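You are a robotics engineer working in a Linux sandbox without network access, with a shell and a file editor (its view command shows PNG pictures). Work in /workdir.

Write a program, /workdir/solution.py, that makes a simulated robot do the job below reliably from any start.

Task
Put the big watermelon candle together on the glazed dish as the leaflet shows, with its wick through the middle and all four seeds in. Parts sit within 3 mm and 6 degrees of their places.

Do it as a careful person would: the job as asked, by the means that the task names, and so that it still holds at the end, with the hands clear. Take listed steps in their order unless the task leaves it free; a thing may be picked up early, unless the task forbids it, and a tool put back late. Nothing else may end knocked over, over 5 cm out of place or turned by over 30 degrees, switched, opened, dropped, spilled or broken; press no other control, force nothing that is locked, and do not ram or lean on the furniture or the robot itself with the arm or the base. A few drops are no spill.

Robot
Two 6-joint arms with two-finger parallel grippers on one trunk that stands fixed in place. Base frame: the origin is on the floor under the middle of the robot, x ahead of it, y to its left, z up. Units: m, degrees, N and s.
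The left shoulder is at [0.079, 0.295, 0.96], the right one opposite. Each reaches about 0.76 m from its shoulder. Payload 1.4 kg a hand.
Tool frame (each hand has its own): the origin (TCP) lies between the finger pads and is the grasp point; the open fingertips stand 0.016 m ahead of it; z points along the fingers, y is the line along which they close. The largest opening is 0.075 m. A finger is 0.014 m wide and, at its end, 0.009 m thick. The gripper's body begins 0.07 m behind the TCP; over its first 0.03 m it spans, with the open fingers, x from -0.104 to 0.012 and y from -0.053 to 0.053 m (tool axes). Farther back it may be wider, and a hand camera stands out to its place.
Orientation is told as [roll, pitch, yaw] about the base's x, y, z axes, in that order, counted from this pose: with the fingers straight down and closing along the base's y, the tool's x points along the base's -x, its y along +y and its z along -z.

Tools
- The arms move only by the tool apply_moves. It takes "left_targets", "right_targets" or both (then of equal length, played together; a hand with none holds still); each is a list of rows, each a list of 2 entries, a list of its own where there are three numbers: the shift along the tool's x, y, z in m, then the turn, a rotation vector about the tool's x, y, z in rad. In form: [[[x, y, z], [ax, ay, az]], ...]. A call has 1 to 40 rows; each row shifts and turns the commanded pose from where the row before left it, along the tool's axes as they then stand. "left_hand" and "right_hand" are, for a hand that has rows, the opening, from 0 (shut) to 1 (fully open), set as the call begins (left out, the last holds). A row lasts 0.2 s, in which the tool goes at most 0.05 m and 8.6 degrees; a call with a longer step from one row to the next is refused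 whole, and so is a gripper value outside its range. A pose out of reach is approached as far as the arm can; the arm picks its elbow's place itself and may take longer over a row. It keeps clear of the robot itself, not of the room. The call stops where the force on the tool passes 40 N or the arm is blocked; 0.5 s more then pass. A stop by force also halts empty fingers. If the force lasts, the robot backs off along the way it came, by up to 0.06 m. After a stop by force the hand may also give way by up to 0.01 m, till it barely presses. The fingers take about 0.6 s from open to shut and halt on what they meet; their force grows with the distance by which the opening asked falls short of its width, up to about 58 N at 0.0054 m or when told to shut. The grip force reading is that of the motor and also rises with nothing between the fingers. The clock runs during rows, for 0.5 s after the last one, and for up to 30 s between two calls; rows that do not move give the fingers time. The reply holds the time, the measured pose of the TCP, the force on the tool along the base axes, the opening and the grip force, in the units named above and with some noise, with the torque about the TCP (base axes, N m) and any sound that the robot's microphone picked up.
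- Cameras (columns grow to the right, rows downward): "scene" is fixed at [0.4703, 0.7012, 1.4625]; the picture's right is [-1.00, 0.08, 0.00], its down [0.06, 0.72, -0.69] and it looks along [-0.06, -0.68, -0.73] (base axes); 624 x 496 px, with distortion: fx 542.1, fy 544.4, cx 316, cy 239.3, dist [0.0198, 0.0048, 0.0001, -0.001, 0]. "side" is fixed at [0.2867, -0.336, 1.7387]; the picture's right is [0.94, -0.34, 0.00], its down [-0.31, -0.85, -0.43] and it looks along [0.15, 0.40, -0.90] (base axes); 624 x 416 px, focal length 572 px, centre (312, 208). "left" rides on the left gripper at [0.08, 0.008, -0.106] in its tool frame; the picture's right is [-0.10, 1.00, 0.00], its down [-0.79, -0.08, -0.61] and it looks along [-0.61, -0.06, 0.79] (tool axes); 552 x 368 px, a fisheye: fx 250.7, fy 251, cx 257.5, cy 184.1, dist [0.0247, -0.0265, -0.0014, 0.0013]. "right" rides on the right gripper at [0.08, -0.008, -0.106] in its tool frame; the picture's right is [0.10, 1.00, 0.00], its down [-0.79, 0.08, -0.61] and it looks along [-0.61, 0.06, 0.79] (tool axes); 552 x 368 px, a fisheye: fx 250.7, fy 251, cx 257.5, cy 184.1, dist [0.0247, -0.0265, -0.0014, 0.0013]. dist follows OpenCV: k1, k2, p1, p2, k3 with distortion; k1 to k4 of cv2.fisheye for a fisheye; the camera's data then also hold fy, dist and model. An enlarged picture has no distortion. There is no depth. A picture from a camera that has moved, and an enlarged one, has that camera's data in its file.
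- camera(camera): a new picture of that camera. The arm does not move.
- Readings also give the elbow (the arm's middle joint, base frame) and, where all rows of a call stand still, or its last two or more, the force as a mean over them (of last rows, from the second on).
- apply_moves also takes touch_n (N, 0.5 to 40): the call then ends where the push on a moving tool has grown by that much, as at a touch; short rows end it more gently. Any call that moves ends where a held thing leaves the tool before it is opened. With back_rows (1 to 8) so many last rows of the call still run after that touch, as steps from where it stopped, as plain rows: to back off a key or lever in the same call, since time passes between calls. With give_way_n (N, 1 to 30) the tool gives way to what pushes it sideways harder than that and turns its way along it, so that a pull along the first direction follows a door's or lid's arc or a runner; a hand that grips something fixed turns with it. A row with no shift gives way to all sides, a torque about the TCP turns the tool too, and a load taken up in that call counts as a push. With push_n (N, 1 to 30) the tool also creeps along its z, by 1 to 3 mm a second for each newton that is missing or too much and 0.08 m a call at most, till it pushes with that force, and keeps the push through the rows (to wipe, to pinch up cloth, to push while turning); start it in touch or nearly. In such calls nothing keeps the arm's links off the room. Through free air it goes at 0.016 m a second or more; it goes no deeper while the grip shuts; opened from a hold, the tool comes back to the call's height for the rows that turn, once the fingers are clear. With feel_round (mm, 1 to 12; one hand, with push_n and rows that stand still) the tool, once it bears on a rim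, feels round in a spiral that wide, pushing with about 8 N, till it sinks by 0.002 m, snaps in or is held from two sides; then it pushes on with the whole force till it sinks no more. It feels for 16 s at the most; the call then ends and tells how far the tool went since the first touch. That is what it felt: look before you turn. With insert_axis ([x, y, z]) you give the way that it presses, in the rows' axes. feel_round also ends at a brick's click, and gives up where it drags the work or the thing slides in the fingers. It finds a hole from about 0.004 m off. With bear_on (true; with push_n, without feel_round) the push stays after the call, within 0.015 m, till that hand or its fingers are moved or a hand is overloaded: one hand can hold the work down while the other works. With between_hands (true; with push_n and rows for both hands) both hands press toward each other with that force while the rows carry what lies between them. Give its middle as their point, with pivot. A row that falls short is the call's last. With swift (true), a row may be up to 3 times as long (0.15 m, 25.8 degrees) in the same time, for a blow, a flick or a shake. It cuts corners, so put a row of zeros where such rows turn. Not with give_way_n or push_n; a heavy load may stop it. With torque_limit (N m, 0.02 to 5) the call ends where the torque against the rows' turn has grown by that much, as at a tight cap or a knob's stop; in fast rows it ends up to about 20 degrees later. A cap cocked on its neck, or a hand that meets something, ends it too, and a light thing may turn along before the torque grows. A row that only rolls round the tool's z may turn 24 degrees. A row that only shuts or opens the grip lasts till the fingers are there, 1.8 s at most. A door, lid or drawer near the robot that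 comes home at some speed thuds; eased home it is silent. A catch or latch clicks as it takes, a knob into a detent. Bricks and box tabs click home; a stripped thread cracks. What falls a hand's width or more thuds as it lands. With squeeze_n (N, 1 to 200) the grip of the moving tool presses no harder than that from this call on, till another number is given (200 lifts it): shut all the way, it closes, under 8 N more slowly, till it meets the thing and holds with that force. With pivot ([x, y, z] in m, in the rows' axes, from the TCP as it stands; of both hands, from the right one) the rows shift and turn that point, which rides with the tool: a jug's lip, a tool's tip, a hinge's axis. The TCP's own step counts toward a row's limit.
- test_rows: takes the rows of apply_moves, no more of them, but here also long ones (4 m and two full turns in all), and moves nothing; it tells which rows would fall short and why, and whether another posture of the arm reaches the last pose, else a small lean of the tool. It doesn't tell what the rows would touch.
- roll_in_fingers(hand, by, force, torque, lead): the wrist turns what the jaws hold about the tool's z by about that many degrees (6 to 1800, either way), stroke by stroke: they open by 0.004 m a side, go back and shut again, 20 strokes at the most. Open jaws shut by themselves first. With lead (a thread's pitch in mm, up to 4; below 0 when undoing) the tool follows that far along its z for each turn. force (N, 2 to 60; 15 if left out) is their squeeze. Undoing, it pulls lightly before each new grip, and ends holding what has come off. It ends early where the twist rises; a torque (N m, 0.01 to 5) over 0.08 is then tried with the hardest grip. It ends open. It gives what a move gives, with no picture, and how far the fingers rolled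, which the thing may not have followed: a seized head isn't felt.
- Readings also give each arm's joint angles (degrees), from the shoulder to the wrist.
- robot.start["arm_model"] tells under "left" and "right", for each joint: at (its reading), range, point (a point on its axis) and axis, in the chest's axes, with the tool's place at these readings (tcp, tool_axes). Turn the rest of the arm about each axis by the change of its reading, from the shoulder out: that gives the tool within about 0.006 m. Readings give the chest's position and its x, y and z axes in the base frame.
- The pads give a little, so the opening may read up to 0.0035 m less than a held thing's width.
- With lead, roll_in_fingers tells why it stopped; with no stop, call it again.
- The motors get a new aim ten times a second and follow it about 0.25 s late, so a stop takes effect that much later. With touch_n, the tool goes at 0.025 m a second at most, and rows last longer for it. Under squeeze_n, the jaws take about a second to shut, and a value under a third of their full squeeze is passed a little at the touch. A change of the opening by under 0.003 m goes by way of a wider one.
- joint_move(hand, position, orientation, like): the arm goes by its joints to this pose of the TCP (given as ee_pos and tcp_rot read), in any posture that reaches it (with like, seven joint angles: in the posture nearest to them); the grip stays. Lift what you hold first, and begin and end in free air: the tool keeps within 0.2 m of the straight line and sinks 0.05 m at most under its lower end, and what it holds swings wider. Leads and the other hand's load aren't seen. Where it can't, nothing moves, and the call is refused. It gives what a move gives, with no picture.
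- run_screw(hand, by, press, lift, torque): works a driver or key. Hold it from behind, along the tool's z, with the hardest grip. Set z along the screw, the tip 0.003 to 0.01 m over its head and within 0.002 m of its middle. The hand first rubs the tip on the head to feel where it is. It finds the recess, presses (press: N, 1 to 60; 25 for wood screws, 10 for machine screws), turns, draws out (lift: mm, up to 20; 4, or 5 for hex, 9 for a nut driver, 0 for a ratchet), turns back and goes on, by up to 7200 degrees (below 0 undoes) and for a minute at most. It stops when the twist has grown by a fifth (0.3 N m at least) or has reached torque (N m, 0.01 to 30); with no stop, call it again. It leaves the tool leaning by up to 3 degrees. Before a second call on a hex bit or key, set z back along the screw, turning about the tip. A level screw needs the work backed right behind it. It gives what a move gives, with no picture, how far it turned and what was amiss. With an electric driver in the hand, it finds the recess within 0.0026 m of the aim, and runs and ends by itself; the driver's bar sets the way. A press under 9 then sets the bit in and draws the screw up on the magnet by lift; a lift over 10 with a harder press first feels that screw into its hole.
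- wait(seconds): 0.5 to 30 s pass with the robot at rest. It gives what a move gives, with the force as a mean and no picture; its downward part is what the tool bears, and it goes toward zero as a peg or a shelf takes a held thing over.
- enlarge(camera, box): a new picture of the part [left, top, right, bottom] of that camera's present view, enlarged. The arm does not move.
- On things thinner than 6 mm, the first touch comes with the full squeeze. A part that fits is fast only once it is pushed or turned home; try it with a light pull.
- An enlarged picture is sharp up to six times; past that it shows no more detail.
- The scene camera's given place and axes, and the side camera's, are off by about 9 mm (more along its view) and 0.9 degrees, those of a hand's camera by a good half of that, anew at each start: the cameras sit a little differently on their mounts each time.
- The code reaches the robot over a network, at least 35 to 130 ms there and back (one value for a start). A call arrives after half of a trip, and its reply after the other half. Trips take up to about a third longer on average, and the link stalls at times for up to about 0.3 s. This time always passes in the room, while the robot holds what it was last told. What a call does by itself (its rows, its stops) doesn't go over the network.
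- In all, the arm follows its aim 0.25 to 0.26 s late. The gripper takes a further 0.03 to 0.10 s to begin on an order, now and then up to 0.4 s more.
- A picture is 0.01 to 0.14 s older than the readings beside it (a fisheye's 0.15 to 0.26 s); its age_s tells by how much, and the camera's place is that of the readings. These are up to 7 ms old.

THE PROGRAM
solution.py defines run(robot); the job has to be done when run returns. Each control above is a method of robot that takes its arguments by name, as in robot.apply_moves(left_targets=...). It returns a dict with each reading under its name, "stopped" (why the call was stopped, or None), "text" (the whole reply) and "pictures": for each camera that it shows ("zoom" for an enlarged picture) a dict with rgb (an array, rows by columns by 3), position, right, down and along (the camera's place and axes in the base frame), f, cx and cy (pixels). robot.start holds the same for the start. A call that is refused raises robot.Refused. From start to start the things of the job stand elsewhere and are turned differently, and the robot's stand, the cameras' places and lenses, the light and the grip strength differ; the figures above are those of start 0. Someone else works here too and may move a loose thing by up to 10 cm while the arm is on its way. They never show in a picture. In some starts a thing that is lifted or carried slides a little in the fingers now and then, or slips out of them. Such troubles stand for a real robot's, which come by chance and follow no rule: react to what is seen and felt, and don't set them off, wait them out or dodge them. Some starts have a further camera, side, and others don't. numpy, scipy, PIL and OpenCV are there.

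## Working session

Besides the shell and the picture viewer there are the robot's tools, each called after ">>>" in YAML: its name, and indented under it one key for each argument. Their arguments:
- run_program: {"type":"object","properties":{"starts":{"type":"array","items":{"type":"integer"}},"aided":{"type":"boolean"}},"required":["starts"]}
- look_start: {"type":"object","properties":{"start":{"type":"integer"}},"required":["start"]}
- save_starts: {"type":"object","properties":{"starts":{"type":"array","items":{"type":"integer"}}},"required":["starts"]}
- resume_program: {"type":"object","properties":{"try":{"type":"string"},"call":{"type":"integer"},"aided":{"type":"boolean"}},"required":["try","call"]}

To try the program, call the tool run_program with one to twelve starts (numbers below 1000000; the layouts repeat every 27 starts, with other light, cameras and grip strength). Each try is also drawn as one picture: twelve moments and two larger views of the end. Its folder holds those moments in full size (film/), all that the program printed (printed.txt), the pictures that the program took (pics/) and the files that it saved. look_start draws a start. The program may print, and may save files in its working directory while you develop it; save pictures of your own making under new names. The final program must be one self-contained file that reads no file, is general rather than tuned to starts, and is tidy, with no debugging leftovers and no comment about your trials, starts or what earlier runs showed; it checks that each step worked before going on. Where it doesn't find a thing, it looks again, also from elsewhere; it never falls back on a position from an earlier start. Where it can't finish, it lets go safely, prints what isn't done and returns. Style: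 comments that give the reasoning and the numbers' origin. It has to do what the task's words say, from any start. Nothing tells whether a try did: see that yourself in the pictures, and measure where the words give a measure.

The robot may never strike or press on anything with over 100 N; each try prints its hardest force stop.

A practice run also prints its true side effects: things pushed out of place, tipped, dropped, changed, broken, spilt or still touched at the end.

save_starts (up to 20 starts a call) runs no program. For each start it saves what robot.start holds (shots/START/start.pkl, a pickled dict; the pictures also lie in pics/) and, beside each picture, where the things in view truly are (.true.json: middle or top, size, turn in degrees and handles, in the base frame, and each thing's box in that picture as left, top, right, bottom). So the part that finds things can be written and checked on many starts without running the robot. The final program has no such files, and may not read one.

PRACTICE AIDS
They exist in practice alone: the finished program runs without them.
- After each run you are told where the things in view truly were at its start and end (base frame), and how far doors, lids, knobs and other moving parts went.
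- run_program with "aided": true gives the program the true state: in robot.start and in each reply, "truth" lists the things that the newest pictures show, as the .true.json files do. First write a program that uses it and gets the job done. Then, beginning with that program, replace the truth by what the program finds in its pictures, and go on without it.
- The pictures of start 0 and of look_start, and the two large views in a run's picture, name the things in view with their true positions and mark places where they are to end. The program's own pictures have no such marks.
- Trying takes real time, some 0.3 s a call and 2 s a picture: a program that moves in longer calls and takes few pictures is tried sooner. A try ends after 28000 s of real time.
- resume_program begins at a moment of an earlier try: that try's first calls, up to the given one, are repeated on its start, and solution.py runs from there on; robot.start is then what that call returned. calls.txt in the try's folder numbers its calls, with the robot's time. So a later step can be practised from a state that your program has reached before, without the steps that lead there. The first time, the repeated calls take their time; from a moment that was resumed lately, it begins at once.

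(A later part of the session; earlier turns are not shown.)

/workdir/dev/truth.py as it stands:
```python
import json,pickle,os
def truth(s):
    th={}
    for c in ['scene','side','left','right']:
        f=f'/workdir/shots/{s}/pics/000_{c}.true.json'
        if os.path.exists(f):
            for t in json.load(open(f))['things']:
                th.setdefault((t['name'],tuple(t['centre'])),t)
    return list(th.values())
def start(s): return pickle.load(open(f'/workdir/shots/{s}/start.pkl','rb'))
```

```bash
cd /workdir; cat src/f_planner.py src/g_spot.py src/z_run.py
```

```text
# ---------------------------------------------------------------------------------------------
# Choosing holds and ways
# ---------------------------------------------------------------------------------------------

HEADINGS = np.arange(24) * 15 * DEG
PITCH_STEP, STEEPEST = 7.5 * DEG, 54 * DEG
FINGER_ROOM = 8 * MM  # between each open finger and the part
LET_GO = 4 * MM       # how far each finger opens to let go
# Nearer than this to the stand that carries the arms, or to what is on it, rows fall short.
STAND_FRONT, STAND_TOP, TRUNK_FRONT = 0.17, 0.875, 0.12
HOVER = 12 * MM       # how far the fingertips stay over a part while the camera checks it


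def standing_at(place, turn, shape):
    """The pose with this attitude in which the shape rests with its middle over the place."""
    pose = turn.copy()
    pose[:3, 3] = place - carry(turn, shape.middle) + turn[:3, 3]
    return raised(pose, place[2] - carry(pose, shape.solid)[:, 2].min())


def is_parked(arm):
    return length(gap(arm.tool, PARKING[arm.hand])[:3]) < 0.06


# A way to hold a part. The grip is the tool's pose in the part's frame; the style is the same for
# grips that differ only in their heading. Only an exact hold can take a part into the candle.
Hold = collections.namedtuple("Hold", "arm grip width opening style exact cost")


class Planner:
    """Weighs moves in the room as it stands, leaving out the part that is to be moved."""

    DETOUR = 5.0  # what putting a part down on the way costs, in the units of strain()

    def __init__(self, room, arms, part=None):
        self.room, self.arms, self.part = room, arms, part
        self.posts = room.posts(but=part)
        self.known = {}

    def clearance(self, arm, tool, opening, load=None):
        """The least distance of the gripper, and the points of its load, from anything."""
        middles, radii = gripper_balls(opening)
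        if load is not None:
            middles, radii = np.vstack([middles, load]), np.append(radii, np.zeros(len(load)))
        points = carry(tool, middles)
        other = carry(PARKING["left" if arm.hand == "right" else "right"], [-0.02, 0, -0.1])
        free = np.minimum(self.room.clearance(points, self.posts), length(points - other) - 0.15)
        q = arm.calibration.joints(tool) if tool[0, 3] < 0.4 else None
        if q is not None:  # the robot keeps clear of itself by the pose that it reads
            x, _, z = carry(tool_at(arm.hand, q), middles).T
            free = np.minimum.reduce([free, beyond(x - STAND_FRONT, z - STAND_TOP), x - TRUNK_FRONT])
        return (free - radii).min()

    @staticmethod
    def joint_strain(arm, tool):
        """Grows toward the joints' limits and a straight elbow, where leads find no room."""
        q = arm.calibration.joints(tool)
        if q is None:
            return math.inf
        margins = np.minimum(q - JOINT_LOW, JOINT_HIGH - q) / DEG - [0, 0, 12, 0, 0, 0]
        if margins.min() < 4:
            return math.inf
        return np.sum((np.maximum(0, [12, 12, 29, 12, 12, 12] - margins) / [6, 6, 9, 6, 6, 6]) ** 2)

    def strain(self, arm, tool, opening, rise):
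        """The cost of coming down by the rise to this pose; 1 is a small drawback."""
        key = (arm.hand, round(opening, 3), round(rise, 2), (np.round(tool, 4) + 0.0).tobytes())
            cost = self.joint_strain(arm, tool)
            if cost < math.inf:
                cost = max(cost, self.joint_strain(arm, raised(tool, rise + 0.005)))
            if cost < math.inf:
                # The pose itself may be tight by design; a little higher it should not be.
                tight, above = (self.clearance(arm, raised(tool, up), opening) for up in (0, 5 * MM))
                lean = math.acos(min(1.0, -tool[2, 2]))
                cost += ((max(0, 5 * MM - above) / (2 * MM)) ** 2 + (lean / (28 * DEG)) ** 2
                         if tight > -0.3 * MM else math.inf)
                # What has failed once is better tried in another way.
                cost += sum(3 * math.exp(-np.sum((gap(tool, other) / spread_of(50, 80, 20)) ** 2))
                            for other in arm.mishaps)
            self.known[key] = cost

    # Holds

    @staticmethod
    def grip(heading, pitch, point, tip_height, lean=0.0):
        """The tool's pose in a part's frame with the pads on the line up from the point."""
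        tool = tool_turn(heading, pitch)
        # The fingertips lean toward the part's axis.
        tool = nudged(tool, np.append(np.zeros(3), lean * np.cross(UP, unit(point))))
        # The middle of the pad's area on the part moves to its back edge as the tool leans.
        tool[:3, 3] = point - carry(tool, [3 * MM * math.sin(pitch), 0, 12.5 * MM])
        return raised(tool, tip_height - lowest_tip(tool))

    def _grips(self, shape, pose, only_exact):
        """Grips across the part's axis: the grip, its width, its style, and its cost (0 if exact)."""
        upright = is_upright(pose)
        if upright:
            headings = HEADINGS - (bearing(pose[:, 0]) if shape.is_round else 0)
            depths = [shape.depth]
            if shape is SEED and pose[2, 3] < BOARD_TOP - 4 * MM:
                depths.append(5 * MM)  # beside the board, it stands out over that by only 7 mm
        else:  # the fingers close along the one level line across the axis
            level = np.cross(UP, pose[:3, 2]) @ pose[:3, :3]
            headings = bearing(level) + np.array([-90, 90]) * DEG
            depths = [k * shape.depth for k in (1, 2, 3) if k * shape.depth < 0.65 * shape.height]
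            depths += [7 * MM, 12 * MM] * (shape is SEED)
        for heading, depth in itertools.product(headings, depths):
            cost = 0.0 if upright and depth == shape.depth else 1.0
            if upright and shape is SEED and abs(math.sin(heading)) > 0.1:
                # Off its flats it can be held lengthwise; askew, it tends to shoot out.
                cost = 1.0 if not 0.3 < abs(math.sin(heading)) < 0.99 else 8.0
            for notch in shape.notches if not (cost and only_exact) else ():
                turn = tool_turn(heading, notch * PITCH_STEP)
                if (pose @ turn)[2, 2] < -math.cos(STEEPEST):
                    for side, (point, width) in enumerate(shape.grips(turn[:3, 1])):
                        yield (self.grip(heading, notch * PITCH_STEP, point, shape.height - depth,
                                         shape.lean), width, (notch, side), cost)

    def _rough_grips(self, shape, pose):
        """Grips at the middle of a fallen part from any side, only to bring it nearer."""
        solid = carry(pose, shape.solid)
        for heading, notch in itertools.product(HEADINGS[::2], range(7)):
            closing = tool_turn(heading, 0)[:3, 1]
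            across, middle = solid @ closing, carry(pose, shape.middle)
            if shape is not WICK and np.ptp(across) < MAX_OPENING - 12 * MM:
                middle += closing * ((across.max() + across.min()) / 2 - middle @ closing)
                tool = self.grip(heading, notch * PITCH_STEP, middle, middle[2] - 6 * MM)
                yield inverse(pose) @ tool, np.ptp(across), None, 3.0

    def holds(self, shape, pose, only_exact=False, along=None):
        """The holds that can be taken of a shape at this pose, the best first.

        If a way is given, those are preferred whose fingers close along it.
        """
        grips = list(self._grips(shape, pose, only_exact))
        if not is_upright(pose):
            grips += self._rough_grips(shape, pose)
        top, holds = carry(pose, shape.solid)[:, 2].max(), []
        for grip, width, style, cost in grips:
            tool, exact = pose @ grip, cost == 0
            if shape is SEED and exact:  # at this pitch the camera sees best how it lies in the fingers
                cost += ((style[0] * PITCH_STEP - 5 * DEG) / (15 * DEG)) ** 2
            if along is not None:
                cost += 20 * (1 - (tool[:3, 1] @ along) ** 2)
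            if not is_upright(pose):
                # Low things are taken with the fingertips on the ground. A lying seed always is,
                # as its tip is only a millimetre high.
                lift = 0.5 * MM - self.room.over_ground(tool)
                if lift > 8 * MM:
                    continue
                if lift > 0 or shape is SEED:
                    tool, cost = raised(tool, lift), cost + abs(lift) / (3 * MM)
            for arm in self.arms:
                # What lies beside the board may leave the fingers less room.
                for room in (FINGER_ROOM, 4.5 * MM)[:1 + int(pose[2, 3] < BOARD_TOP - 2 * MM)]:
                    opening = min(MAX_OPENING, width + 2 * room)
                    strain = self.strain(arm, tool, opening, top + HOVER - lowest_tip(tool))
                    if strain < math.inf:
                        holds.append(Hold(arm, inverse(pose) @ tool, width, opening, style, exact,
                                          cost + strain + (room < FINGER_ROOM)))
        holds.sort(key=lambda hold: hold.cost)
        if shape.is_round and is_upright(pose):  # here the headings differ in little but their cost
            seen = collections.Counter()
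            holds = [hold for hold in holds if not seen.update([(hold.arm, hold.style)])
                     and seen[hold.arm, hold.style] <= 2]
        return holds

    # Transfers

    def _best(self, holds, ends, rise, weight=1.0, limit=math.inf):
        """The cheapest (cost, hold, end) of the holds and the (pose, cost) ends."""
        best = (limit, None, None)
        for hold, (end, cost) in itertools.product(holds, ends):
            cost += hold.cost
            if cost < best[0]:
                cost += weight * self.strain(hold.arm, end @ hold.grip, hold.width + 2 * LET_GO, rise)
                if cost < best[0]:
                    best = (cost, hold, end)
        return best

    def finish(self, pose, goals, rise):
        """Straight into the candle, where strain counts double as it needs the finest aim."""
        holds = self.holds(self.part.shape, pose, only_exact=True) if is_upright(pose) else []
        return self._best(holds, goals(pose), rise, 2.0)

    def _turned(self, place, attitude):
        return [standing_at(place, spin("z", turn) @ attitude, self.part.shape) for turn in HEADINGS]

    @staticmethod
    def _tilted(pose, tilt):
        """The pose's attitude, tipped in its own upright plane till it has the tilt."""
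        axis = unit(np.cross(UP, pose[:3, 2]))
        return nudged(pose, np.append(np.zeros(3), axis * (tilt - tilt_of(pose))))

    def _standing(self, pose):
        """The attitude in which the part is stood up from this pose.

        So near the ground as a seed is, the hand has room to turn by only 82 degrees; the seed
        rights itself from 19.
        """
        return self._tilted(pose, 8 * DEG if self.part.shape is SEED and not is_upright(pose) else 0)

    def _erect(self, pose, place):
        holds = [hold for hold in self.holds(self.part.shape, pose) if hold.style]
        return self._best(holds, [(end, 0) for end in self._turned(place, self._standing(pose))], HOVER)

    def transfer(self, goals, rise):
        """The next move of the part: the hold, the pose to take it to, and if that is a goal.

        goals(pose) lists the (pose, cost) ends in the candle for the part at that pose, which are
        come down to by the rise. A part that no single hold takes there, or only a poor one, is
        first put down where it can be taken better.
        """
        shape, pose = self.part.shape, self.part.pose
        cost, hold, end = self.finish(pose, goals, rise)
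        if cost < self.DETOUR + 3:
            return hold, end, True
        holds, places, ends = self.holds(shape, pose), self.room.free_places(self.part), []
        for place in places:
            onward = None
            for stop in self._turned(place, self._standing(pose)):
                if onward is None or not shape.is_round:
                    onward = self.finish(stop, goals, rise)[0]
                # Where the candle is not reached from there either, a further stop will follow.
                ends.append((stop, self.DETOUR + min(onward, 30 + 20 * length(place - self.room.board))))
        detour = self._best([each for each in holds if each.style], ends, HOVER, limit=cost)
        if detour[1] is None and hold is None and not is_upright(pose):
            # It can't be stood up from where it is: lay it down where and how it can be.
            lying = self._tilted(pose, shape.lying_tilt(pose))
            ends = [(stop, self._erect(stop, place)[0]) for place in places[::2]
                    for stop in self._turned(place, lying)[::2]]
            detour = self._best(holds, ends, HOVER)
        if detour[1] is not None:
            return detour[1], detour[2], False
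        if hold is None:
            self.part.checked = False  # perhaps it lies otherwise than it seemed to
            raise Trouble(f"there is no way to take the {shape.name}")
        return hold, end, True

    def aside(self, arm):
        """Where the part in the arm's fingers is best put down, as it is or standing."""
        shape, pose = self.part.shape, arm.tool @ arm.in_hand
        hold = Hold(arm, inverse(arm.in_hand), arm.opening, arm.opening, None, False, 0.0)
        attitudes = [(self._standing(pose), 0), (self._tilted(pose, shape.lying_tilt(pose)), 20)]
        ends = [(end, cost) for place in self.room.free_places(self.part)
                for attitude, cost in attitudes for end in self._turned(place, attitude)]
        end = self._best([hold], ends, HOVER)[2]
        if end is None:
            raise Trouble(f"there is no place to put the {shape.name} down")
        return end

    # Ways

    def viewpoints(self, point, distance, count, tried):
        """Arms and poses that look at a point from different sides, the easiest first.

        With the point on the tool's axis, the camera sees it clear of the fingers.
        """
        options = []
        leans = [(0, 0), (15, 0)] + list(itertools.product((30, 45, 60), (0, 90, -90)))
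        for arm, heading, (pitch, roll) in itertools.product(self.arms, HEADINGS[::2], leans):
            tool = (shift(*point) @ tool_turn(heading, pitch * DEG) @ spin("z", roll * DEG)
                    @ shift(z=-distance))
            # A steep view sees behind things; a hand that has to lean gets it by rolling over.
            slant = math.acos(unit((tool @ arm.calibration.mount)[:3, 3] - point)[2])
            cost = (self.strain(arm, tool, MAX_OPENING, 0) + (slant / (30 * DEG)) ** 2
                    + 4 * length(gap(arm.tool, tool) * [1, 1, 1, 0.1, 0.1, 0.1]))
            if cost < math.inf and self.clearance(arm, tool, MAX_OPENING) > 0.015:
                options.append((cost + is_parked(arm), arm, tool))
        eyes = [camera[:3, 3] for camera in tried]
        for _, arm, tool in sorted(options, key=lambda option: option[0]):
            eye = (tool @ arm.calibration.mount)[:3, 3]
            if len(eyes) < count + len(tried) and all(length(eye - other) > 0.1 for other in eyes):
                eyes.append(eye)
                yield arm, tool

    @staticmethod
    def _via(arm, tool, height, pull):
        """Joints for about this pose at a height, drawn toward the shoulder as far as is needed."""
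        inward = unit((arm_root(arm.hand) - tool[:3, 3]) * [1, 1, 0])
        tool = raised(tool, max(0, height - tool[2, 3]))
        for more in np.arange(0, 0.2, 0.005):
            q = arm.calibration.joints(shift(*inward * (pull + more)) @ tool)
            if q is not None and q[2] > ELBOW_KINK + 25 * DEG:  # a straighter arm follows poorly
                return np.clip(q, JOINT_LOW + 4 * DEG, JOINT_HIGH - 4 * DEG)
        return None

    def route(self, arm, goal, opening):
        """Joint angles to pass on the lowest way to the goal that keeps 2 cm from everything.

        Low, because a part that slips out of the fingers should not fall far.
        """
        load = None
        if arm.held:
            solid = arm.held.shape.solid
            load = carry(arm.in_hand, solid[::6 if len(solid) > 50 else 1])

        def room_along(start, end):
            shares = np.linspace(0, 1, 2 + int(np.abs(end - start).max() / (2 * DEG)))
            return min(self.clearance(arm, arm.calibration.tool(start + share * (end - start)),
                                      opening, load) for share in shares)

        def exits(q, height):
            """Where to rise to from an end of the way, coming hardly nearer to anything."""
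            least = min(room_along(q, q), 0.01) - 4 * MM
            vias = [self._via(arm, arm.calibration.tool(q), height, pull) for pull in (0, 0.04, -0.04, 0.09)]
            return [via for via in vias if via is not None and room_along(via, via) > 0.02
                    and room_along(q, via) > least]

        start, end = arm.links, arm.joints(goal)
        if room_along(start, end) > (3 * MM if np.abs(end - start).max() < 3 * DEG else 0.025):
            return [end]
        for height in np.arange(min(arm.tool[2, 3], goal[2, 3]) + 0.015, 1.06, 0.015):
            for vias in itertools.product(exits(start, height)[:2], exits(end, height)[:2]):
                if room_along(*vias) > 0.02:
                    return [q for q, near in zip(vias, (start, end))
                            if np.abs(q - near).max() > 0.5 * DEG] + [end]
        raise Trouble(f"there is no free way for the {arm.hand} arm")

# ---------------------------------------------------------------------------------------------
# Spotting things in wide pictures
# ---------------------------------------------------------------------------------------------

# How a thing shows on a level at some height (mm): its material fills a disc or ring (radii in
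# mm), and not the rings beside that. 'usual' is the contrast that it has in good pictures.
Mark = collections.namedtuple("Mark", "material height ring beside usual")
MARKS = {
    DISH: [Mark("teal", 15, (0, 75), [(90, 117)], 0.8)],
    RIND: [Mark("green", 22, (0, 36), [(52, 68)], 0.7)],
    HEART: [Mark("red", 27, (0, 24), [(36, 48)], 0.7)],
    PITH: [Mark("pale", 48, (31, 36), [(20, 28), (39, 47)], 0.2),  # its rim
           Mark("pale", 30, (0, 26), [(44, 60)], 0.3)],            # fallen
    WICK: [Mark("steel", 1, (4, 8), [(0, 2), (11, 15)], 0.12)],    # its disc round the dark collar
    SEED: [Mark("dark", 9, (0, 4.5), [(11, 16)], 0.6)],
}
FALLEN_DISC = [Mark(material, 8, (0, 3.5), [(9, 14)], 0.3) for material in ("dark", "pale")]
FAINT = 0.25  # of the usual contrast: below this a mark is not worth a closer look


def level_grid(xs, ys, height, cell):
    x, y = np.meshgrid(np.arange(*xs, cell), np.arange(*ys, cell), indexing="ij")
    return np.stack([x, y, np.full_like(x, height)], -1)


def ring_mean(values, weights, inner, outer):
    """The weighted mean over a ring round each cell (radii in cells), and the share weighed."""
    steps = np.arange(-int(outer), int(outer) + 1)
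    radius = np.hypot(steps[:, None], steps)
    kernel = ((radius >= inner) & (radius <= outer)).astype(np.float32)
    total, share = (cv2.filter2D(image.astype(np.float32), -1, kernel / kernel.sum(),
                                 borderType=cv2.BORDER_CONSTANT)
                    for image in (values * weights, weights))
    return total / np.maximum(share, 1e-3), share


def votes(pictures, mark, grid):
    """How well the pictures agree that the mark is at each place; 1 is as well as usual."""
    cell = (grid[1, 0, 0] - grid[0, 0, 0]) / MM
    total, weight = 0.0, 0.15  # a place that is hardly seen gets few votes
    for picture in pictures:
        pixels = picture.pixels(grid)
        match, seen = tone(sample(picture.colours, pixels), mark.material), picture.sees(pixels)
        (within, share), *beside = (ring_mean(match, seen, *np.divide(radii, cell))
                                    for radii in [mark.ring] + mark.beside)
        contrast = (within - np.max([mean for mean, _ in beside], 0)) / mark.usual
        # Near and steep views count most.
        ray = grid - picture.eye
        share = ramp(share, 0.3, 0.8) * (ray[..., 2] / length(ray)) ** 2 * 0.3 / length(ray)
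        total, weight = total + share * np.clip(contrast, -0.2, 1.3), weight + share
    return total / weight


def spot_dish(picture):
    """Roughly where a picture shows the dish, anywhere in front of the robot."""
    mark = MARKS[DISH][0]
    grid = level_grid((0.12, 0.72), (-0.40, 0.45), BOARD_TOP + mark.height * MM, 4 * MM)
    score = votes([picture], mark, grid)
    return grid.reshape(-1, 3)[score.argmax()] if score.max() > 0.4 else None


def spot(room, pictures, mark, count):
    """The best (score, place on the ground) for a mark, apart from what is known to be there."""
    cell = float(np.clip(mark.ring[1] / 12, 1.2, 3.0)) * MM
    grid = room.board + level_grid((TABLE_NEAR - 0.01, LEAFLET_FOOT + 0.04),
                                   (TABLE_RIGHT, TABLE_LEFT), 0, cell)
    grid[..., 2] = room.level_at(grid) + mark.height * MM
    score, found = votes(pictures, mark, grid), []
    places, score = grid[score > FAINT], score[score > FAINT]
    # Nothing lies inside the furniture; this also leaves out the drawings on the leaflet.
    score[room.clearance(places, room.posts(lost=False)) < min(0.3 * mark.height, 3) * MM] = 0
    if mark.material == "dark":  # the rack's holes are dark even with no seed in them
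        score[room.off_rack(places) < 0] -= 0.35
    while len(found) < count and score.max(initial=0) > FAINT:
        best = places[score.argmax()]
        found.append((score.max(), best - mark.height * MM * UP))
        score[length(places - best) < mark.beside[-1][0] * 1.2 * MM] = 0
    return found


def fallen_wicks(room, place):
    """The poses in which a wick comes to rest that tips over with its disc at the place."""
    heading, tilt = np.meshgrid(np.arange(0, 360, 3) * DEG, np.arange(15, 110, 1.5) * DEG, indexing="ij")
    axes = np.stack([np.sin(tilt) * np.cos(heading), np.sin(tilt) * np.sin(heading), np.cos(tilt)], -1)
    feet = place + WICK.DISC * np.sin(tilt)[..., None] * UP
    points = feet[:, :, None] + np.linspace(0.018, WICK.height, 6)[:, None] * axes[:, :, None]
    room_left = room.clearance(points.reshape(-1, 3), room.posts(lost=False)).reshape(points.shape[:-1])
    touch = (room_left.min(-1) < WICK.STICK + 0.5 * MM).argmax(1)
    return np.array([shift(*feet[i, j]) @ spin("z", heading[i, j]) @ spin("y", tilt[i, j])
                     for i, j in enumerate(touch)])


def stick_votes(pictures, poses):
    """Lit from above, a fallen wick is a thin line that is brighter than both its sides."""
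    points = poses[:, None, :3, 3] + np.linspace(0.010, 0.064, 19)[:, None] * poses[:, None, :3, 2]
    total, weight = 0.0, 15.0
    for picture in pictures:
        level, pixels = np.log(picture.colours[..., 1] + 0.1), picture.pixels(points)
        across = unit(pixels[:, -1] - pixels[:, 0])[:, None, ::-1] * [1, -1]
        across *= 2.5 + 2 * MM * picture.scale_at(points[0, 0])
        # The brightest pixel nearby is taken, as the poses are only rough.
        line = sample(cv2.dilate(level, np.ones((3, 3))), pixels) - np.maximum(
            sample(level, pixels + across), sample(level, pixels - across))
        seen = picture.sees(pixels)
        total, weight = total + (np.clip(line / 0.15, -1, 1) * seen).sum(1), weight + seen.sum(1)
    return total / weight


def candidates(room, pictures, shape):
    """Rough poses at which the pictures may show a loose part of this shape, the best first."""
    solids = [part.solid for part in room.parts if part is not room.dish and not part.lost]
    pictures = [picture.without(solids) for picture in pictures]
    found = [(score, shift(*place)) for mark in MARKS[shape]
             for score, place in spot(room, pictures, mark, 6 if shape is SEED else 2)]
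    if shape is WICK and all(score < 0.65 for score, _ in found):
        lines = [picture.without(room.bright_lines()) for picture in pictures]
        for score, place in (each for mark in FALLEN_DISC for each in spot(room, pictures, mark, 6)):
            poses = fallen_wicks(room, place)
            scores = stick_votes(lines, poses) * min(1.0, score + 0.3)
            found.append((0.8 * scores.max(), poses[scores.argmax()]))
    return [pose for score, pose in sorted(found, key=lambda pair: -pair[0]) if score > FAINT]




def run(robot):
    job = None
    try:
        job = Job(robot)
        job.take_stock()
        job.build()
    except Trouble as trouble:
        print(f"Giving up, as {trouble}.")
    if job:
        job.leave()
    to_do = job.to_do() if job else ORDER
    print("Not in the candle: " + ", ".join(shape.name for shape in to_do) if to_do
          else "The candle is put together.")
```

```bash
cd /workdir; sed -n 260,312p src/h_eyes.py; cat dev/ed.py; cat dev/run_dev.py; cat dev/hooks.py
```

```text
        return max(turned) > max(square, 0.72)

    @staticmethod
    def seed_shift(seed, picture):
        """How far a seed held by its flats is seen from where it is believed to be, or None.

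        The fingers hide its sides, so only its ends are looked for, along its middle line. That
        gives the shift across the line of sight.
        """
        ray, across = unit(seed.middle - picture.eye), seed.pose[:3, 1]
        way = unit(np.cross(across, ray))
        way *= -np.sign(way @ picture.pose[:3, 1])  # from its cap toward its foot
        line = carry(seed.pose, SEED.solid * [1, 0, 1]) - picture.eye
        line = line / (line @ ray)[:, None] * length(seed.middle - picture.eye)
        cap, foot = line[(line @ way).argmin()], line[(line @ way).argmax()]
        size = round(length(foot - cap) / (0.1 * MM))  # the line is sampled each 0.1 mm
        points = picture.eye + cap + np.outer(np.arange(-80, size + 95) / size, foot - cap)
        # The darkest of some parallel lines finds its thin tip.
        pixels = picture.pixels(points + np.outer(np.linspace(-0.8, 0.8, 5) * MM, across)[:, None])
        colours = sample(picture.colours, pixels) + 0.1
        light = np.log(colours.max(-1).min(0))
        black = (tone(colours - 0.1, "dark") * (1 - ramp(colours.max(-1) / colours.min(-1), 1.5, 2.2))).max(0)

        def mean(values, first, count):
            sums = np.cumsum(values)
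            return (sums[first + count] - sums[first]) / count

        # It is glossy: seen from its tip, its foot mirrors the ground, so only the cap's end tells.
        # Seen from behind, the cap may mirror the lamp, but the rest is black, unlike the pocket.
        caps = np.arange(10, 155)
        score = mean(light, caps - 8, 8) - mean(light, caps, 8)
        if ray @ seed.pose[:3, 0] > 0:
            score = (np.minimum(score, 0.5) + mean(black, caps + size - 25, 25)
                     - mean(black, caps + size, 15) + 2 * (mean(black, caps, size) - 0.8))
        shifts = (caps - 79.5) * 0.1 * MM
        best = (score - 0.2 * ramp(np.abs(shifts), 1.2 * MM, 2 * MM)).argmax()  # mostly it stays
        return shifts[best] * way if score[best] > 0.3 else None

    def seated_fit(self, part, picture):
        """Where a picture shows the part resting flat on its base, or None if it does not."""
        base, dish, seat = part.base, self.room.dish, inverse(part.base.pose) @ part.pose
        # The dish tells the camera's pose, so that all in the candle is measured against it.
        fit = self.fit(dish, picture, self.at_rest(dish, 2), 3 * MM)
        if fit.support > 0.55:
            picture.pose = dish.pose @ inverse(fit.pose) @ picture.pose
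        flat = np.array([1, 1, 0.3, 0.3, 0.3, 1])
        if base is not dish:
            fit = self.fit(base, picture, self.at_rest(base, 2) * flat, 3 * MM)
            if fit.support > 0.55:
                self.room.move(base, fit.pose)
        part.pose = base.pose @ seat
        fit = self.fit(part, picture, self.at_rest(part, 2, 4) * flat, 4 * MM)
        # The wick's place shows only by its disc, unless it stands in the heart's hole.
def sub(f,*pairs):
    f='/workdir/src/'+f if '/' not in f else f
    s=open(f).read()
    for a,b in zip(pairs[::2],pairs[1::2]):
        assert a in s,(f,a); s=s.replace(a,b)
    open(f,'w').write(s)
def between(f,a,b,new):
    f='/workdir/src/'+f if '/' not in f else f
    s=open(f).read(); i=s.index(a); j=s.index(b,i) if b else len(s); open(f,'w').write(s[:i]+new+s[j:])
RESUME = None
_move_one = Job.move_one
def _spy_move(self, shape, base):
    SPY[0].log.write(f"== move {shape.name}\n"); return _move_one(self, shape, base)
Job.move_one = _spy_move
_advance = Job.advance
def _spy_advance(self): checkpoint(self); return _advance(self)
Job.advance = _spy_advance
_survey = Job.survey
def _spy_survey(self):
    pictures = _survey(self)
    if not os.path.exists("survey.pkl"): pickle.dump(dict(pics=[pack(p) for p in pictures], board=self.room.board, truth=TRUTH.get("all")), open("survey.pkl", "wb"))
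    return pictures
Job.survey = _spy_survey
_print = print
def print(*a):
    text = " ".join(map(str, a)); SPY[0].log.write("== " + text + "\n"); SPY[0].log.flush()
    if not text.startswith(" "): _print(CALLS[0], *a)
_drop = Arm.drop
def _spy_drop(self):
    part = _drop(self); print("DROP", part.shape.name, "from dish", (part.pose[:3, 3] - JOB[0].room.dish.pose[:3, 3]) / MM, "in", "<".join(x.name for x in traceback.extract_stack()[-5:-10:-1])); return part
Arm.drop = _spy_drop
JOB = []
def verdict(robot):
    T = robot.camera(camera="scene").get("truth") or []
    dish = [t for t in T if "dish" in t["name"]]
    if not dish: return
    c = np.array(dish[0]["centre"]); out = []; heart = [t for t in T if "heart" in t["name"]]
    for t in T:
        n = [k for k in ("rind", "pith", "wick", "heart", "seed") if k in t["name"]]
        if not n: continue
        z = dict(rind=.771, pith=.780, wick=.796, heart=.789, seed=.817)[n[0]]; d = (np.array(t["centre"]) - c)[:2]; yaw = ""
        if n[0] == "seed" and heart:
            k = round((bearing(d) / DEG - heart[0]["yaw"] - 45) / 90) * 90 + heart[0]["yaw"] + 45
            d = d - .01835 * np.array([math.cos(k * DEG), math.sin(k * DEG)]); yaw = f" y{wrapped(t['yaw'] - k, 360):.0f}"
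        out.append(f"{n[0]} {length(d) / MM:.1f} z{(t['centre'][2] - z) / MM:.0f} t{t['tilt']}{yaw}")
    print("TRUE", " | ".join(out))
import os
@guarded
def run(robot):
    robot = Spy(robot)
    if RESUME: job = restore(RESUME); JOB.append(job)
    else: job = Job(robot); JOB.append(job); job.take_stock()
    try: job.build()
    except Trouble as trouble: print("GIVE UP", trouble)
    job.leave(); print("left:", [shape.name for shape in job.to_do()]); verdict(robot)

# ---- development hooks ----
import pickle, time, sys, traceback
np.set_printoptions(precision=1, suppress=True, linewidth=200)
FITS = []; CALLS = [0]; TRUTH = {}
class Spy:
    def __init__(s, r): SPY.append(s); s.r = r; s.start = r.start; s.Refused = r.Refused; s.log = open("calls.log", "w")
    def __getattr__(s, name):
        def f(**kw):
            CALLS[0] += 1; out = getattr(s.r, name)(**kw)
            if out.get("truth") and out.get("pictures"): TRUTH["now"] = out["truth"]; TRUTH.setdefault("all", []).extend(out["truth"])
            h = "left" if "left_targets" in kw else "right"
            s.log.write(f"{CALLS[0]} {name} {sys._getframe(1).f_code.co_name}<{'<'.join(x.name for x in traceback.extract_stack()[-3:-8:-1])} " + (f"{h} n={len(kw[h + '_targets'])} t={out['time']} p={out[h + '_ee_pos']} F={out[h + '_force']} w={out[h + '_gripper_width']} g={out[h + '_grip_force']} {out['stopped'] or ''} {out.get('sound') or out.get('sounds') or ''}" if name == "apply_moves" else "") + "\n"); s.log.flush()
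            return out
        return f
def overlay(pic, items, text):
    im = np.clip(pic.colours[..., ::-1] * 125, 0, 255).astype(np.uint8).copy()
    im[(cv2.dilate(pic.hidden, np.ones((3, 3))) > 0) & (pic.hidden == 0)] = (0, 200, 200)
    for edges, pose, col in items:
        for e in edges(carry(inverse(pose), pic.eye)):
            if len(e.points):
                uv = pic.pixels(carry(pose, e.points))
                for u in uv[pic.sees(uv)]: im[max(0, int(u[1] - .5)):int(u[1] + 1.5), max(0, int(u[0] - .5)):int(u[0] + 1.5)] = col
    cv2.putText(im, text, (4, 16), 0, .5, (0, 0, 0), 3); cv2.putText(im, text, (4, 16), 0, .5, (255, 255, 255), 1); return im
_fit_init = Fit.__init__
FL = open("fits.log", "w")
def _spy_fit(self, pictures, edges, guess, spread, reach):
    _fit_init(self, pictures, edges, guess, spread, reach)
    st = [x.name for x in traceback.extract_stack()[-2:-8:-1] if x.name != "fit_again"]; fr = sys._getframe(1).f_locals; name = fr["shape"].name if "shape" in fr else ""
    FITS.append(1); tag = f"{CALLS[0]:04d}_{len(FITS):04d}_{name}_{st[1]}"
    FL.write(f"{tag} {st[2]} sup {self.support:.2f} n {self.seen} moved {gap(guess, self.pose) / spread_of(1, 1, 1)} at {self.pose[:3, 3] / MM}\n"); FL.flush()
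    if name and not QUIET[0] and st[1] != "_best_guess":
        cv2.imwrite(f"fit_{tag}.jpg", overlay(pictures[-1], [(edges, guess, (255, 200, 0)), (edges, self.pose, (255, 0, 255))], f"{tag} {self.support:.2f}"))
        pickle.dump(dict(pics=[pack(p) for p in pictures], guess=guess, spread=spread, reach=reach, pose=self.pose, name=name, truth=TRUTH.get("now")), open(f"fit_{tag}.pkl", "wb"))
QUIET = [False]
def pack(p): return dict(p.__dict__, colours=cv2.imencode(".png", np.clip(p.colours * 100 + .5, 0, 255).astype(np.uint8))[1], hidden=cv2.imencode(".png", p.hidden)[1], burnt=cv2.imencode(".png", p.burnt)[1])
Fit.__init__ = _spy_fit
_recognise = Eyes.recognise
def _spy_recognise(self, part, picture, *a):
    guess = part.pose; ok = _recognise(self, part, picture, *a); tag = f"{CALLS[0]:04d}_{len(FITS):04d}_{part.shape.name}_recognise"
    cv2.imwrite(f"fit_{tag}.jpg", overlay(picture, [(part.shape.edges, guess, (255, 200, 0)), (part.shape.edges, part.pose, (255, 0, 255))], f"{tag} {ok:.2f} {tilt_of(part.pose) / DEG:.0f}"))
    pickle.dump(dict(pics=[pack(picture)], guess=guess, pose=part.pose, name=part.shape.name, truth=TRUTH.get("now"), ok=ok), open(f"fit_{tag}.pkl", "wb")); return ok
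Eyes.recognise = _spy_recognise
_seed_shift = Eyes.seed_shift
def _spy_shift(seed, picture):
    d = _seed_shift(seed, picture); tag = f"{CALLS[0]:04d}_{len(FITS):04d}_seed_shift"; pose = seed.pose if d is None else shift(*d) @ seed.pose
    text = "none" if d is None else f"{-np.sign(d[2]) * length(d) / MM:.1f}"; FL.write(f"{tag} {text}\n")
    cv2.imwrite(f"fit_{tag}.jpg", overlay(picture, [(SEED.edges, seed.pose, (255, 200, 0)), (SEED.edges, pose, (255, 0, 255))], f"{tag} {text}"))
    pickle.dump(dict(pics=[pack(picture)], guess=seed.pose, pose=pose, name="seed", truth=TRUTH.get("now")), open(f"fit_{tag}.pkl", "wb")); return d
Eyes.seed_shift = staticmethod(_spy_shift)
_land = Arm._land
LANDS = []
def _spy_land(self, commands, start, end, learning):
    q0, leads = self.q, self.leads.copy(); _land(self, commands, start, end, learning)
    LANDS.append(dict(call=CALLS[0], hand=self.hand, q0=q0, start=start, end=end, q=self.q, leads=leads, learning=max(learning), held=self.held and self.held.shape.name))
    SPY[0].log.write("     turn " + " ".join(f"{a / DEG:5.1f}" for a in end - start) + " miss " + " ".join(f"{a / DEG:5.2f}" for a in self.q - end) + f" mm {gap(tool_at(self.hand, end), tool_at(self.hand, self.q))[:3] / MM}\n")
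Arm._land = _spy_land
SPY = []
def guarded(f):
    def run(robot):
        try: f(robot)
        except Exception as e:
            print("EXC", repr(e), "at call", CALLS[0], "<".join(f"{x.name}:{x.lineno}" for x in traceback.extract_tb(e.__traceback__)[::-1][:6]))
        pickle.dump(LANDS, open("lands.pkl", "wb"))
    return run
import io
class _P(pickle.Pickler):
    def persistent_id(s, o):
        if isinstance(o, Spy): return "robot"
        if isinstance(o, (Shape, type)):
            for k, v in globals().items():
                if v is o and k[0] != "_" and (isinstance(o, Shape) or o.__module__ == Shape.__module__): return k
class _U(pickle.Unpickler):
    def persistent_load(s, k): return SPY[0] if k == "robot" else globals()[k]
def checkpoint(job, tag=""):
    with open(f"ck_{CALLS[0]:04d}{tag}.pkl", "wb") as f: _P(f).dump((job, CALLS[0], TRUTH.get("now")))
def restore(path):
    job, CALLS[0], TRUTH["now"] = _U(open(path, "rb")).load(); return job
```

```bash
cd /workdir; cat src/b_vision.py; cat dev/lib.py
```

```text
# ---------------------------------------------------------------------------------------------
# Pictures
# ---------------------------------------------------------------------------------------------

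def ramp(value, low, high):
    return np.clip((value - low) / (high - low), 0.0, 1.0)


def tone(colours, name):
    """How much colours look like a material, from 0 to 1.

    The colours are relative to the grey board's, which takes out the camera's cast and the
    light's strength. Hues are judged by ratios, so that shade does not change them. Each ramp
    lies between the material's value and that of the things it is seen against.
    """
    r, g, b = (colours[..., i] + 0.1 for i in range(3))  # the 0.1 calms the grain in dark pixels
    if name == "red":
        return ramp(r / g, 1.35, 1.9)
    if name == "green":
        return np.minimum(ramp(g / r, 1.04, 1.4), ramp(g / b, 0.92, 1.08))
    if name == "teal":
        return ramp(np.minimum(g, b) / r, 1.08, 1.5)
    if name == "wood":
        return ramp(r / b, 1.05, 1.55)
    if name == "grey":
        return 1 - ramp(r / b, 1.0, 1.55)
    if name == "lit red":
        return ramp(r, 0.5, 2.0)
    if name == "pale":
        return ramp(np.log(g), -0.9, 0.9)
    if name == "steel":  # bright and a little blue
        return ramp(np.log(b) + 1.5 * np.clip(np.log(b / r), -0.05, 0.2), -0.9, 1.1)
    return 1 - ramp(np.maximum(np.maximum(r, g), b), 0.3, 1.2)  # dark


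def camera_pose(data):
    """Where a picture's camera is read to be."""
    u, _, vt = np.linalg.svd(np.column_stack([data["right"], data["down"], data["along"]]))
    pose = shift(*data["position"])
    pose[:3, :3] = u @ vt
    return pose


def sample(image, pixels):
    """The image's values at pixel places (a pixel's middle lies at its index + 0.5)."""
    flat = np.clip(pixels.reshape(-1, 2), -9, 9999).astype(np.float32) - 0.5
    rows = np.resize(flat, (len(flat) // 1024 + 1, 1024, 2))  # remap takes no very long rows
    values = cv2.remap(image, rows, None, cv2.INTER_LINEAR, borderMode=cv2.BORDER_REPLICATE)
    return values.reshape(-1, *image.shape[2:])[:len(flat)].reshape(pixels.shape[:-1]
                                                                     + image.shape[2:])


class Picture:
    """A hand camera's picture, fisheye or enlarged, with the camera's pose."""

    def __init__(self, data, pose, grey):
        self.colours = (data["rgb"] / grey).astype(np.float32)
        self.burnt = (data["rgb"][..., 1] > 245).astype(np.uint8)
        self.pose = pose
        self.focal = np.array([data["f"], data.get("fy", data["f"])], float)
        self.centre = np.array([data["cx"], data["cy"]], float)
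        self.lens = np.array(data["dist"], float) if data.get("model") == "fisheye" else None
        self.size = np.array(self.colours.shape[1::-1])
        self.hidden = np.ones(self.colours.shape[:2], np.uint8)  # 1 where there is nothing to see
        self.hidden[2:-2, 2:-2] = 0
        if self.lens is not None:
            # The fisheye's picture ends in a black ring, some 63 degrees from its axis.
            v, u = np.indices(self.hidden.shape)
            self.hidden[np.hypot(u - self.centre[0], v - self.centre[1]) > 1.05 * data["f"]] = 1

    @property
    def eye(self):
        return self.pose[:3, 3]

    def _bent(self, angle):
        return angle * (1 + angle ** 2 * np.polyval(self.lens[::-1], angle ** 2))

    def pixels(self, points):
        local = (np.asarray(points, float) - self.eye) @ self.pose[:3, :3]
        if self.lens is None:
            scale = 1 / np.maximum(local[..., 2], 1e-4)
        else:
            off_axis = length(local[..., :2]) + 1e-12
            angle = np.minimum(np.arctan2(off_axis, local[..., 2]), 1.5)
            scale = self._bent(angle) / off_axis
        return local[..., :2] * scale[..., None] * self.focal + self.centre

    def rays(self, pixels):
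        flat = (np.asarray(pixels, float) - self.centre) / self.focal
        depth = np.ones(flat.shape[:-1])
        if self.lens is not None:
            angle = bent = length(flat) + 1e-12
            for _ in range(8):
                angle = angle * bent / self._bent(angle)
            depth = bent / np.tan(angle)
        return unit(np.concatenate([flat, depth[..., None]], -1)) @ self.pose[:3, :3].T

    def on_level(self, pixels, height):
        rays = self.rays(pixels)
        return self.eye + rays * ((height - self.eye[2]) / np.minimum(rays[..., 2], -0.02))[..., None]

    def scale_at(self, point):
        """Pixels per metre."""
        return self.focal[0] / length(point - self.eye)

    def sees(self, pixels):
        return sample(self.hidden, pixels) == 0

    def silhouette(self, points, margin=0):
        """A mask of the points' convex hull, grown by the margin in pixels."""
        mask = np.zeros_like(self.hidden)
        corners = np.clip(self.pixels(points) - 0.5, -3000, 3000) * 8
        hull = cv2.convexHull(corners.astype(np.int32))
        cv2.fillConvexPoly(mask, hull, 1, cv2.LINE_8, 3)
        if margin >= 1:
            cv2.polylines(mask, [hull], True, 1, int(2 * margin), cv2.LINE_8, 3)
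        return mask

    def without(self, solids, margin=1.0 * MM):
        """The same picture with convex solids blanked out, each with a margin around it."""
        rest = Picture.__new__(Picture)
        rest.__dict__.update(self.__dict__, hidden=self.hidden.copy())
        for points in solids:
            if ((points - self.eye) @ self.pose[:3, 2]).min() > 0.01 or self.lens is not None:
                rest.hidden |= self.silhouette(points, 1 + margin * self.scale_at(points.mean(0)))
        return rest


# ---------------------------------------------------------------------------------------------
# Fitting a model's edges to pictures
# ---------------------------------------------------------------------------------------------

class Edge:
    """Points along a model's edge; the material lies on the side away from 'outward'."""

    def __init__(self, corners, inside, material, spacing, closed=True):
        corners = np.asarray(corners, float)
        if closed:
            corners = np.vstack([corners, corners[:1]])
        sides = np.diff(corners, axis=0)
        ends = np.cumsum(length(sides))
        places = np.arange(spacing / 2, ends[-1], spacing)
        side = np.searchsorted(ends, places)
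        self.along = unit(sides)[side]
        self.points = corners[side + 1] - self.along * (ends[side] - places)[:, None]
        self.outward = unit(self.points - inside)
        self.material = material

    def only(self, keep):
        self.points, self.along, self.outward = (a[keep] for a in (self.points, self.along,
                                                                   self.outward))
        return self

    def moved(self, pose):
        self.points = carry(pose, self.points)
        self.along, self.outward = (way @ pose[:3, :3].T for way in (self.along, self.outward))
        return self

    def around_hollow(self):
        self.outward = -self.outward
        return self


def outline(points, eye, material, spacing):
    """The edge of a convex solid as seen from the eye."""
    middle = points.mean(0)
    ahead = unit(middle - eye)
    across = np.linalg.svd(ahead[None])[2][1:]
    flat = (points - eye) @ across.T / ((points - eye) @ ahead)[:, None]
    hull = cv2.convexHull(flat.astype(np.float32), returnPoints=False)[:, 0]
    return Edge(points[hull], middle, material, spacing)


def find_edges(picture, pose, edge, reach):
    """Searches across a model's edge, within reach pixels, for the step out of its material.

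    Gives the model's points in view, their normals in the picture, the pixels found and whether
    a step was there at all.
    """
    pixels = picture.pixels(carry(pose, edge.points))
    along, outward = (picture.pixels(carry(pose, edge.points + 1e-4 * way)) - pixels
                      for way in (edge.along, edge.outward))
    normals = unit(along)[:, ::-1] * [1, -1]
    normals *= np.sign(np.sum(normals * outward, 1))[:, None]
    stride = max(0.5, reach / 12)
    steps = np.arange(-math.ceil(reach / stride) - 2, math.ceil(reach / stride) + 3) * stride
    # Three parallel lines, averaged, take out most of the grain.
    lines = (pixels[:, None, None] + steps[:, None] * normals[:, None, None]
             + np.array([-1.2, 0, 1.2])[:, None, None] * unit(along)[:, None, None])
    free = picture.sees(lines[:, 1])
    keep = free[:, len(steps) // 2]
    if not keep.any():
        return edge.points[keep], normals[keep], pixels[keep], keep[keep]
    profile = sample(picture.colours, lines[keep]).mean(1)
    free = free[keep]
    # The drop of the material's tone tells which step is meant. The plain change of colour,
    # which blur does not shift to either side, tells where exactly it lies.
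    match = tone(profile, edge.material)
    drop = (match[:, :-4] - match[:, 4:]) * (free[:, :-4] & free[:, 4:])
    if edge.material == "pale":  # in shade a pale thing may be the darker side
        drop = np.maximum(drop, -0.5 * drop)
    change = length(profile[:, 3:-1] - profile[:, 1:-3]) + length(profile[:, 4:] - profile[:, :-4])
    middle = steps[2:-2]
    score = np.sqrt(np.maximum(drop, 0) * change) * (1 - 0.4 * (middle / reach) ** 2)
    rows = np.arange(len(score))
    best = np.clip(score.argmax(1), 2, len(middle) - 3)
    found = drop[rows, best] > 0.03
    best += np.stack([change[rows, best + k] for k in (-1, 0, 1)]).argmax(0) - 1
    before, at, after = (change[rows, best + k] for k in (-1, 0, 1))
    fine = np.clip((after - before) / np.maximum(4 * at - 2 * before - 2 * after, 1e-6), -1, 1)
    places = pixels[keep] + (middle[best] + fine * stride)[:, None] * normals[keep]
    # Where both sides of an edge are burnt out to white, its absence says nothing.
    counts = found | (sample(picture.burnt, pixels[keep] + normals[keep]) == 0)
    return edge.points[keep][counts], normals[keep][counts], places[counts], found[counts]


class Fit:
    """Moves a model from a guessed pose till its edges lie on those in the pictures.

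    edges(eye) gives the model's edges as seen from a point of its own frame. The spread (six
    standard deviations or a covariance, as for nudged) says how far the guess may be off, and
    the reach how far to search at first, in metres.
    """

    EDGE_ERROR = 0.35  # pixels: what is left of an edge's place after a good fit
    INDEPENDENT = 40   # neighbouring points err alike: a picture counts as so many at the most
    SIZE_ERROR = 0.15 * MM  # a model seems too large or small by so much, at its outline

    def __init__(self, pictures, edges, guess, spread, reach):
        spread = np.asarray(spread, float)
        prior = np.diag(spread ** -2.0) if spread.ndim == 1 else np.linalg.inv(spread)
        self.pose, self.information = guess, np.zeros((6, 6))
        self.support, self.seen = 0.0, 0
        self.covariance = np.linalg.inv(prior)
        first = edges(carry(inverse(guess), pictures[0].eye))
        if not first:
            return
        scale = pictures[0].scale_at(carry(guess, first[0].points.mean(0)))
        least = max(2.5, 0.55 * MM * scale)  # the models are true to about a quarter of this
        reach = max(least, reach * scale)
        rounds = math.ceil(math.log(reach / least) / math.log(1.5)) + 1
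        for pixels in list(np.geomspace(reach, least, rounds)) + [least]:
            matches = []
            for picture in pictures:
                eye = carry(inverse(self.pose), picture.eye)
                found = [find_edges(picture, self.pose, edge, pixels) for edge in edges(eye)]
                if found:
                    matches.append((picture, *(np.concatenate(a) for a in zip(*found))))
            self.seen = sum(len(match[1]) for match in matches)
            matches = [match for match in matches if len(match[1])]
            if self.seen < 6:
                self.support = 0.0
                return
            for softness in (0.6, 0.35, 0.24):
                self._step(matches, guess, prior, softness * pixels)
        self.covariance = np.linalg.inv(self.information + prior)

    def _step(self, matches, guess, prior, softness):
        """One Gauss-Newton step; points farther off than the softness count less and less."""
        self.information, pull, agreeing = np.zeros((6, 6)), np.zeros(6), 0
        for picture, points, normals, places, found in matches:
            points = carry(self.pose, points)
            pixels = picture.pixels(points)
            misses = np.sum((places - pixels) * normals, 1)
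            slopes = np.stack([np.sum((picture.pixels(points + 1e-5 * axis) - pixels) * normals, 1)
                               for axis in np.eye(3)], 1) / 1e-5
            spokes = points - points.mean(0)
            size = length(spokes).mean() + 1e-9
            growth = np.sum(slopes * spokes, 1) / size
            slopes = np.hstack([slopes, np.cross(points - self.pose[:3, 3], slopes)])
            weights = found / (1 + (misses / softness) ** 2)
            weights *= (min(1.0, self.INDEPENDENT / max(1, len(points)))
                        / (self.EDGE_ERROR * softness / 0.6) ** 2)
            # What a slightly wrong size explains as well is not put down to the distance.
            weighed = slopes.T * weights
            weighed -= (np.outer(weighed @ growth, growth * weights)
                        / (growth ** 2 @ weights + self.SIZE_ERROR ** -2))
            self.information += weighed @ slopes
            pull += weighed @ misses
            # The big parts' edges are chamfered, and the light may pick out either side of that.
            chamfer = min(0.005 * size, 0.2 * MM) * picture.scale_at(points.mean(0))
            agreeing += np.sum(found & (np.abs(misses) < 2 * softness + chamfer))
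        self.support = agreeing / self.seen
        step = np.linalg.solve(self.information + prior, pull + prior @ gap(self.pose, guess))
        self.pose = nudged(self.pose, step)


def support_of(fit):
    """The share of the model's points in view that lie on an edge of the picture."""
    return fit.support


import glob,pickle,sys
for f in sorted(glob.glob('/workdir/src/[a-y]_*.py')): exec(compile(open(f).read(),f,'exec'))
from plot import grid,panel
from truth import truth
np.set_printoptions(precision=2,suppress=True,linewidth=200)
U6=np.array([MM]*3+[DEG]*3)
def show(pic,items=(),k=1.0,text='',gain=110,mask=True):
    im=np.clip(pic.colours[...,::-1]*gain,0,255).astype(np.uint8).copy()
    if mask: im[(cv2.dilate(pic.hidden,np.ones((3,3)))>0)&(pic.hidden==0)]=(0,255,255)
    im=cv2.resize(im,None,fx=k,fy=k,interpolation=cv2.INTER_CUBIC if k>1 else cv2.INTER_AREA)
    for edges,pose in items:
        for e in edges(carry(inverse(pose),pic.eye)):
            uv=pic.pixels(carry(pose,e.points))
            if len(uv):
                for u in uv[pic.sees(uv)]*k: im[max(0,int(u[1]-.5)):int(u[1]+1.5),max(0,int(u[0]-.5)):int(u[0]+1.5)]=(255,0,255)
    cv2.putText(im,text,(4,14),0,.45,(255,255,255),1); return im
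def unpack(d):
    p=Picture.__new__(Picture); p.__dict__.update(d); p.colours=cv2.imdecode(d['colours'],-1).astype(np.float32)/100; p.hidden=cv2.imdecode(d['hidden'],-1); g=p.colours[...,1]; p.burnt=cv2.imdecode(d['burnt'],-1) if 'burnt' in d else (g>.96*g.max()).astype(np.uint8); return p
def pack(p): return dict(p.__dict__, colours=cv2.imencode(".png", np.clip(p.colours * 100 + .5, 0, 255).astype(np.uint8))[1], hidden=cv2.imencode(".png", p.hidden)[1], burnt=cv2.imencode(".png", p.burnt)[1])
SH={'rind':RIND,'pith':PITH,'heart':HEART,'wick':WICK,'seed':SEED,'dish':DISH}
def load_survey(f):
    S=pickle.load(open(f,'rb')); T=list({(t['name'],tuple(t['centre'])):t for t in S['truth']}.values())
    d=S['board']+DISH_ON_BOARD-[t['centre'] for t in T if 'dish' in t['name']][0]; d[2]=0
    return [unpack(p) for p in S['pics']],Room(S['board']),T,d
def load_fit(f):
    F=pickle.load(open(f,'rb')); F['pics']=[unpack(p) for p in F['pics']]; return F
def load_ck(f):
    class U(pickle.Unpickler):
        def persistent_load(s,k): return None if k=='robot' else globals()[k]
    return U(open(f,'rb')).load()
def agree(pic,edges,pose,k=1.5,text='',gain=130):
    """green: agreeing, red: not, with the found place in blue"""
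    im=show(pic,(),k,text,gain); scale=pic.scale_at(pose[:3,3]); px=max(2.5,.55*MM*scale)
    for e in edges(carry(inverse(pose),pic.eye)):
        if not len(e.points): continue
        pts,n,pl,fd=find_edges(pic,pose,e,px); uv=pic.pixels(carry(pose,pts))
        for u,nn,p,f in zip(uv,n,pl,fd):
            ok=f and abs((p-u)@nn)<.48*px
            cv2.circle(im,tuple((u*k).astype(int).tolist()),1,(0,255,0) if ok else (0,0,255),-1)
            if f and not ok: cv2.circle(im,tuple((p*k).astype(int).tolist()),1,(255,0,0),-1)
    return im
```

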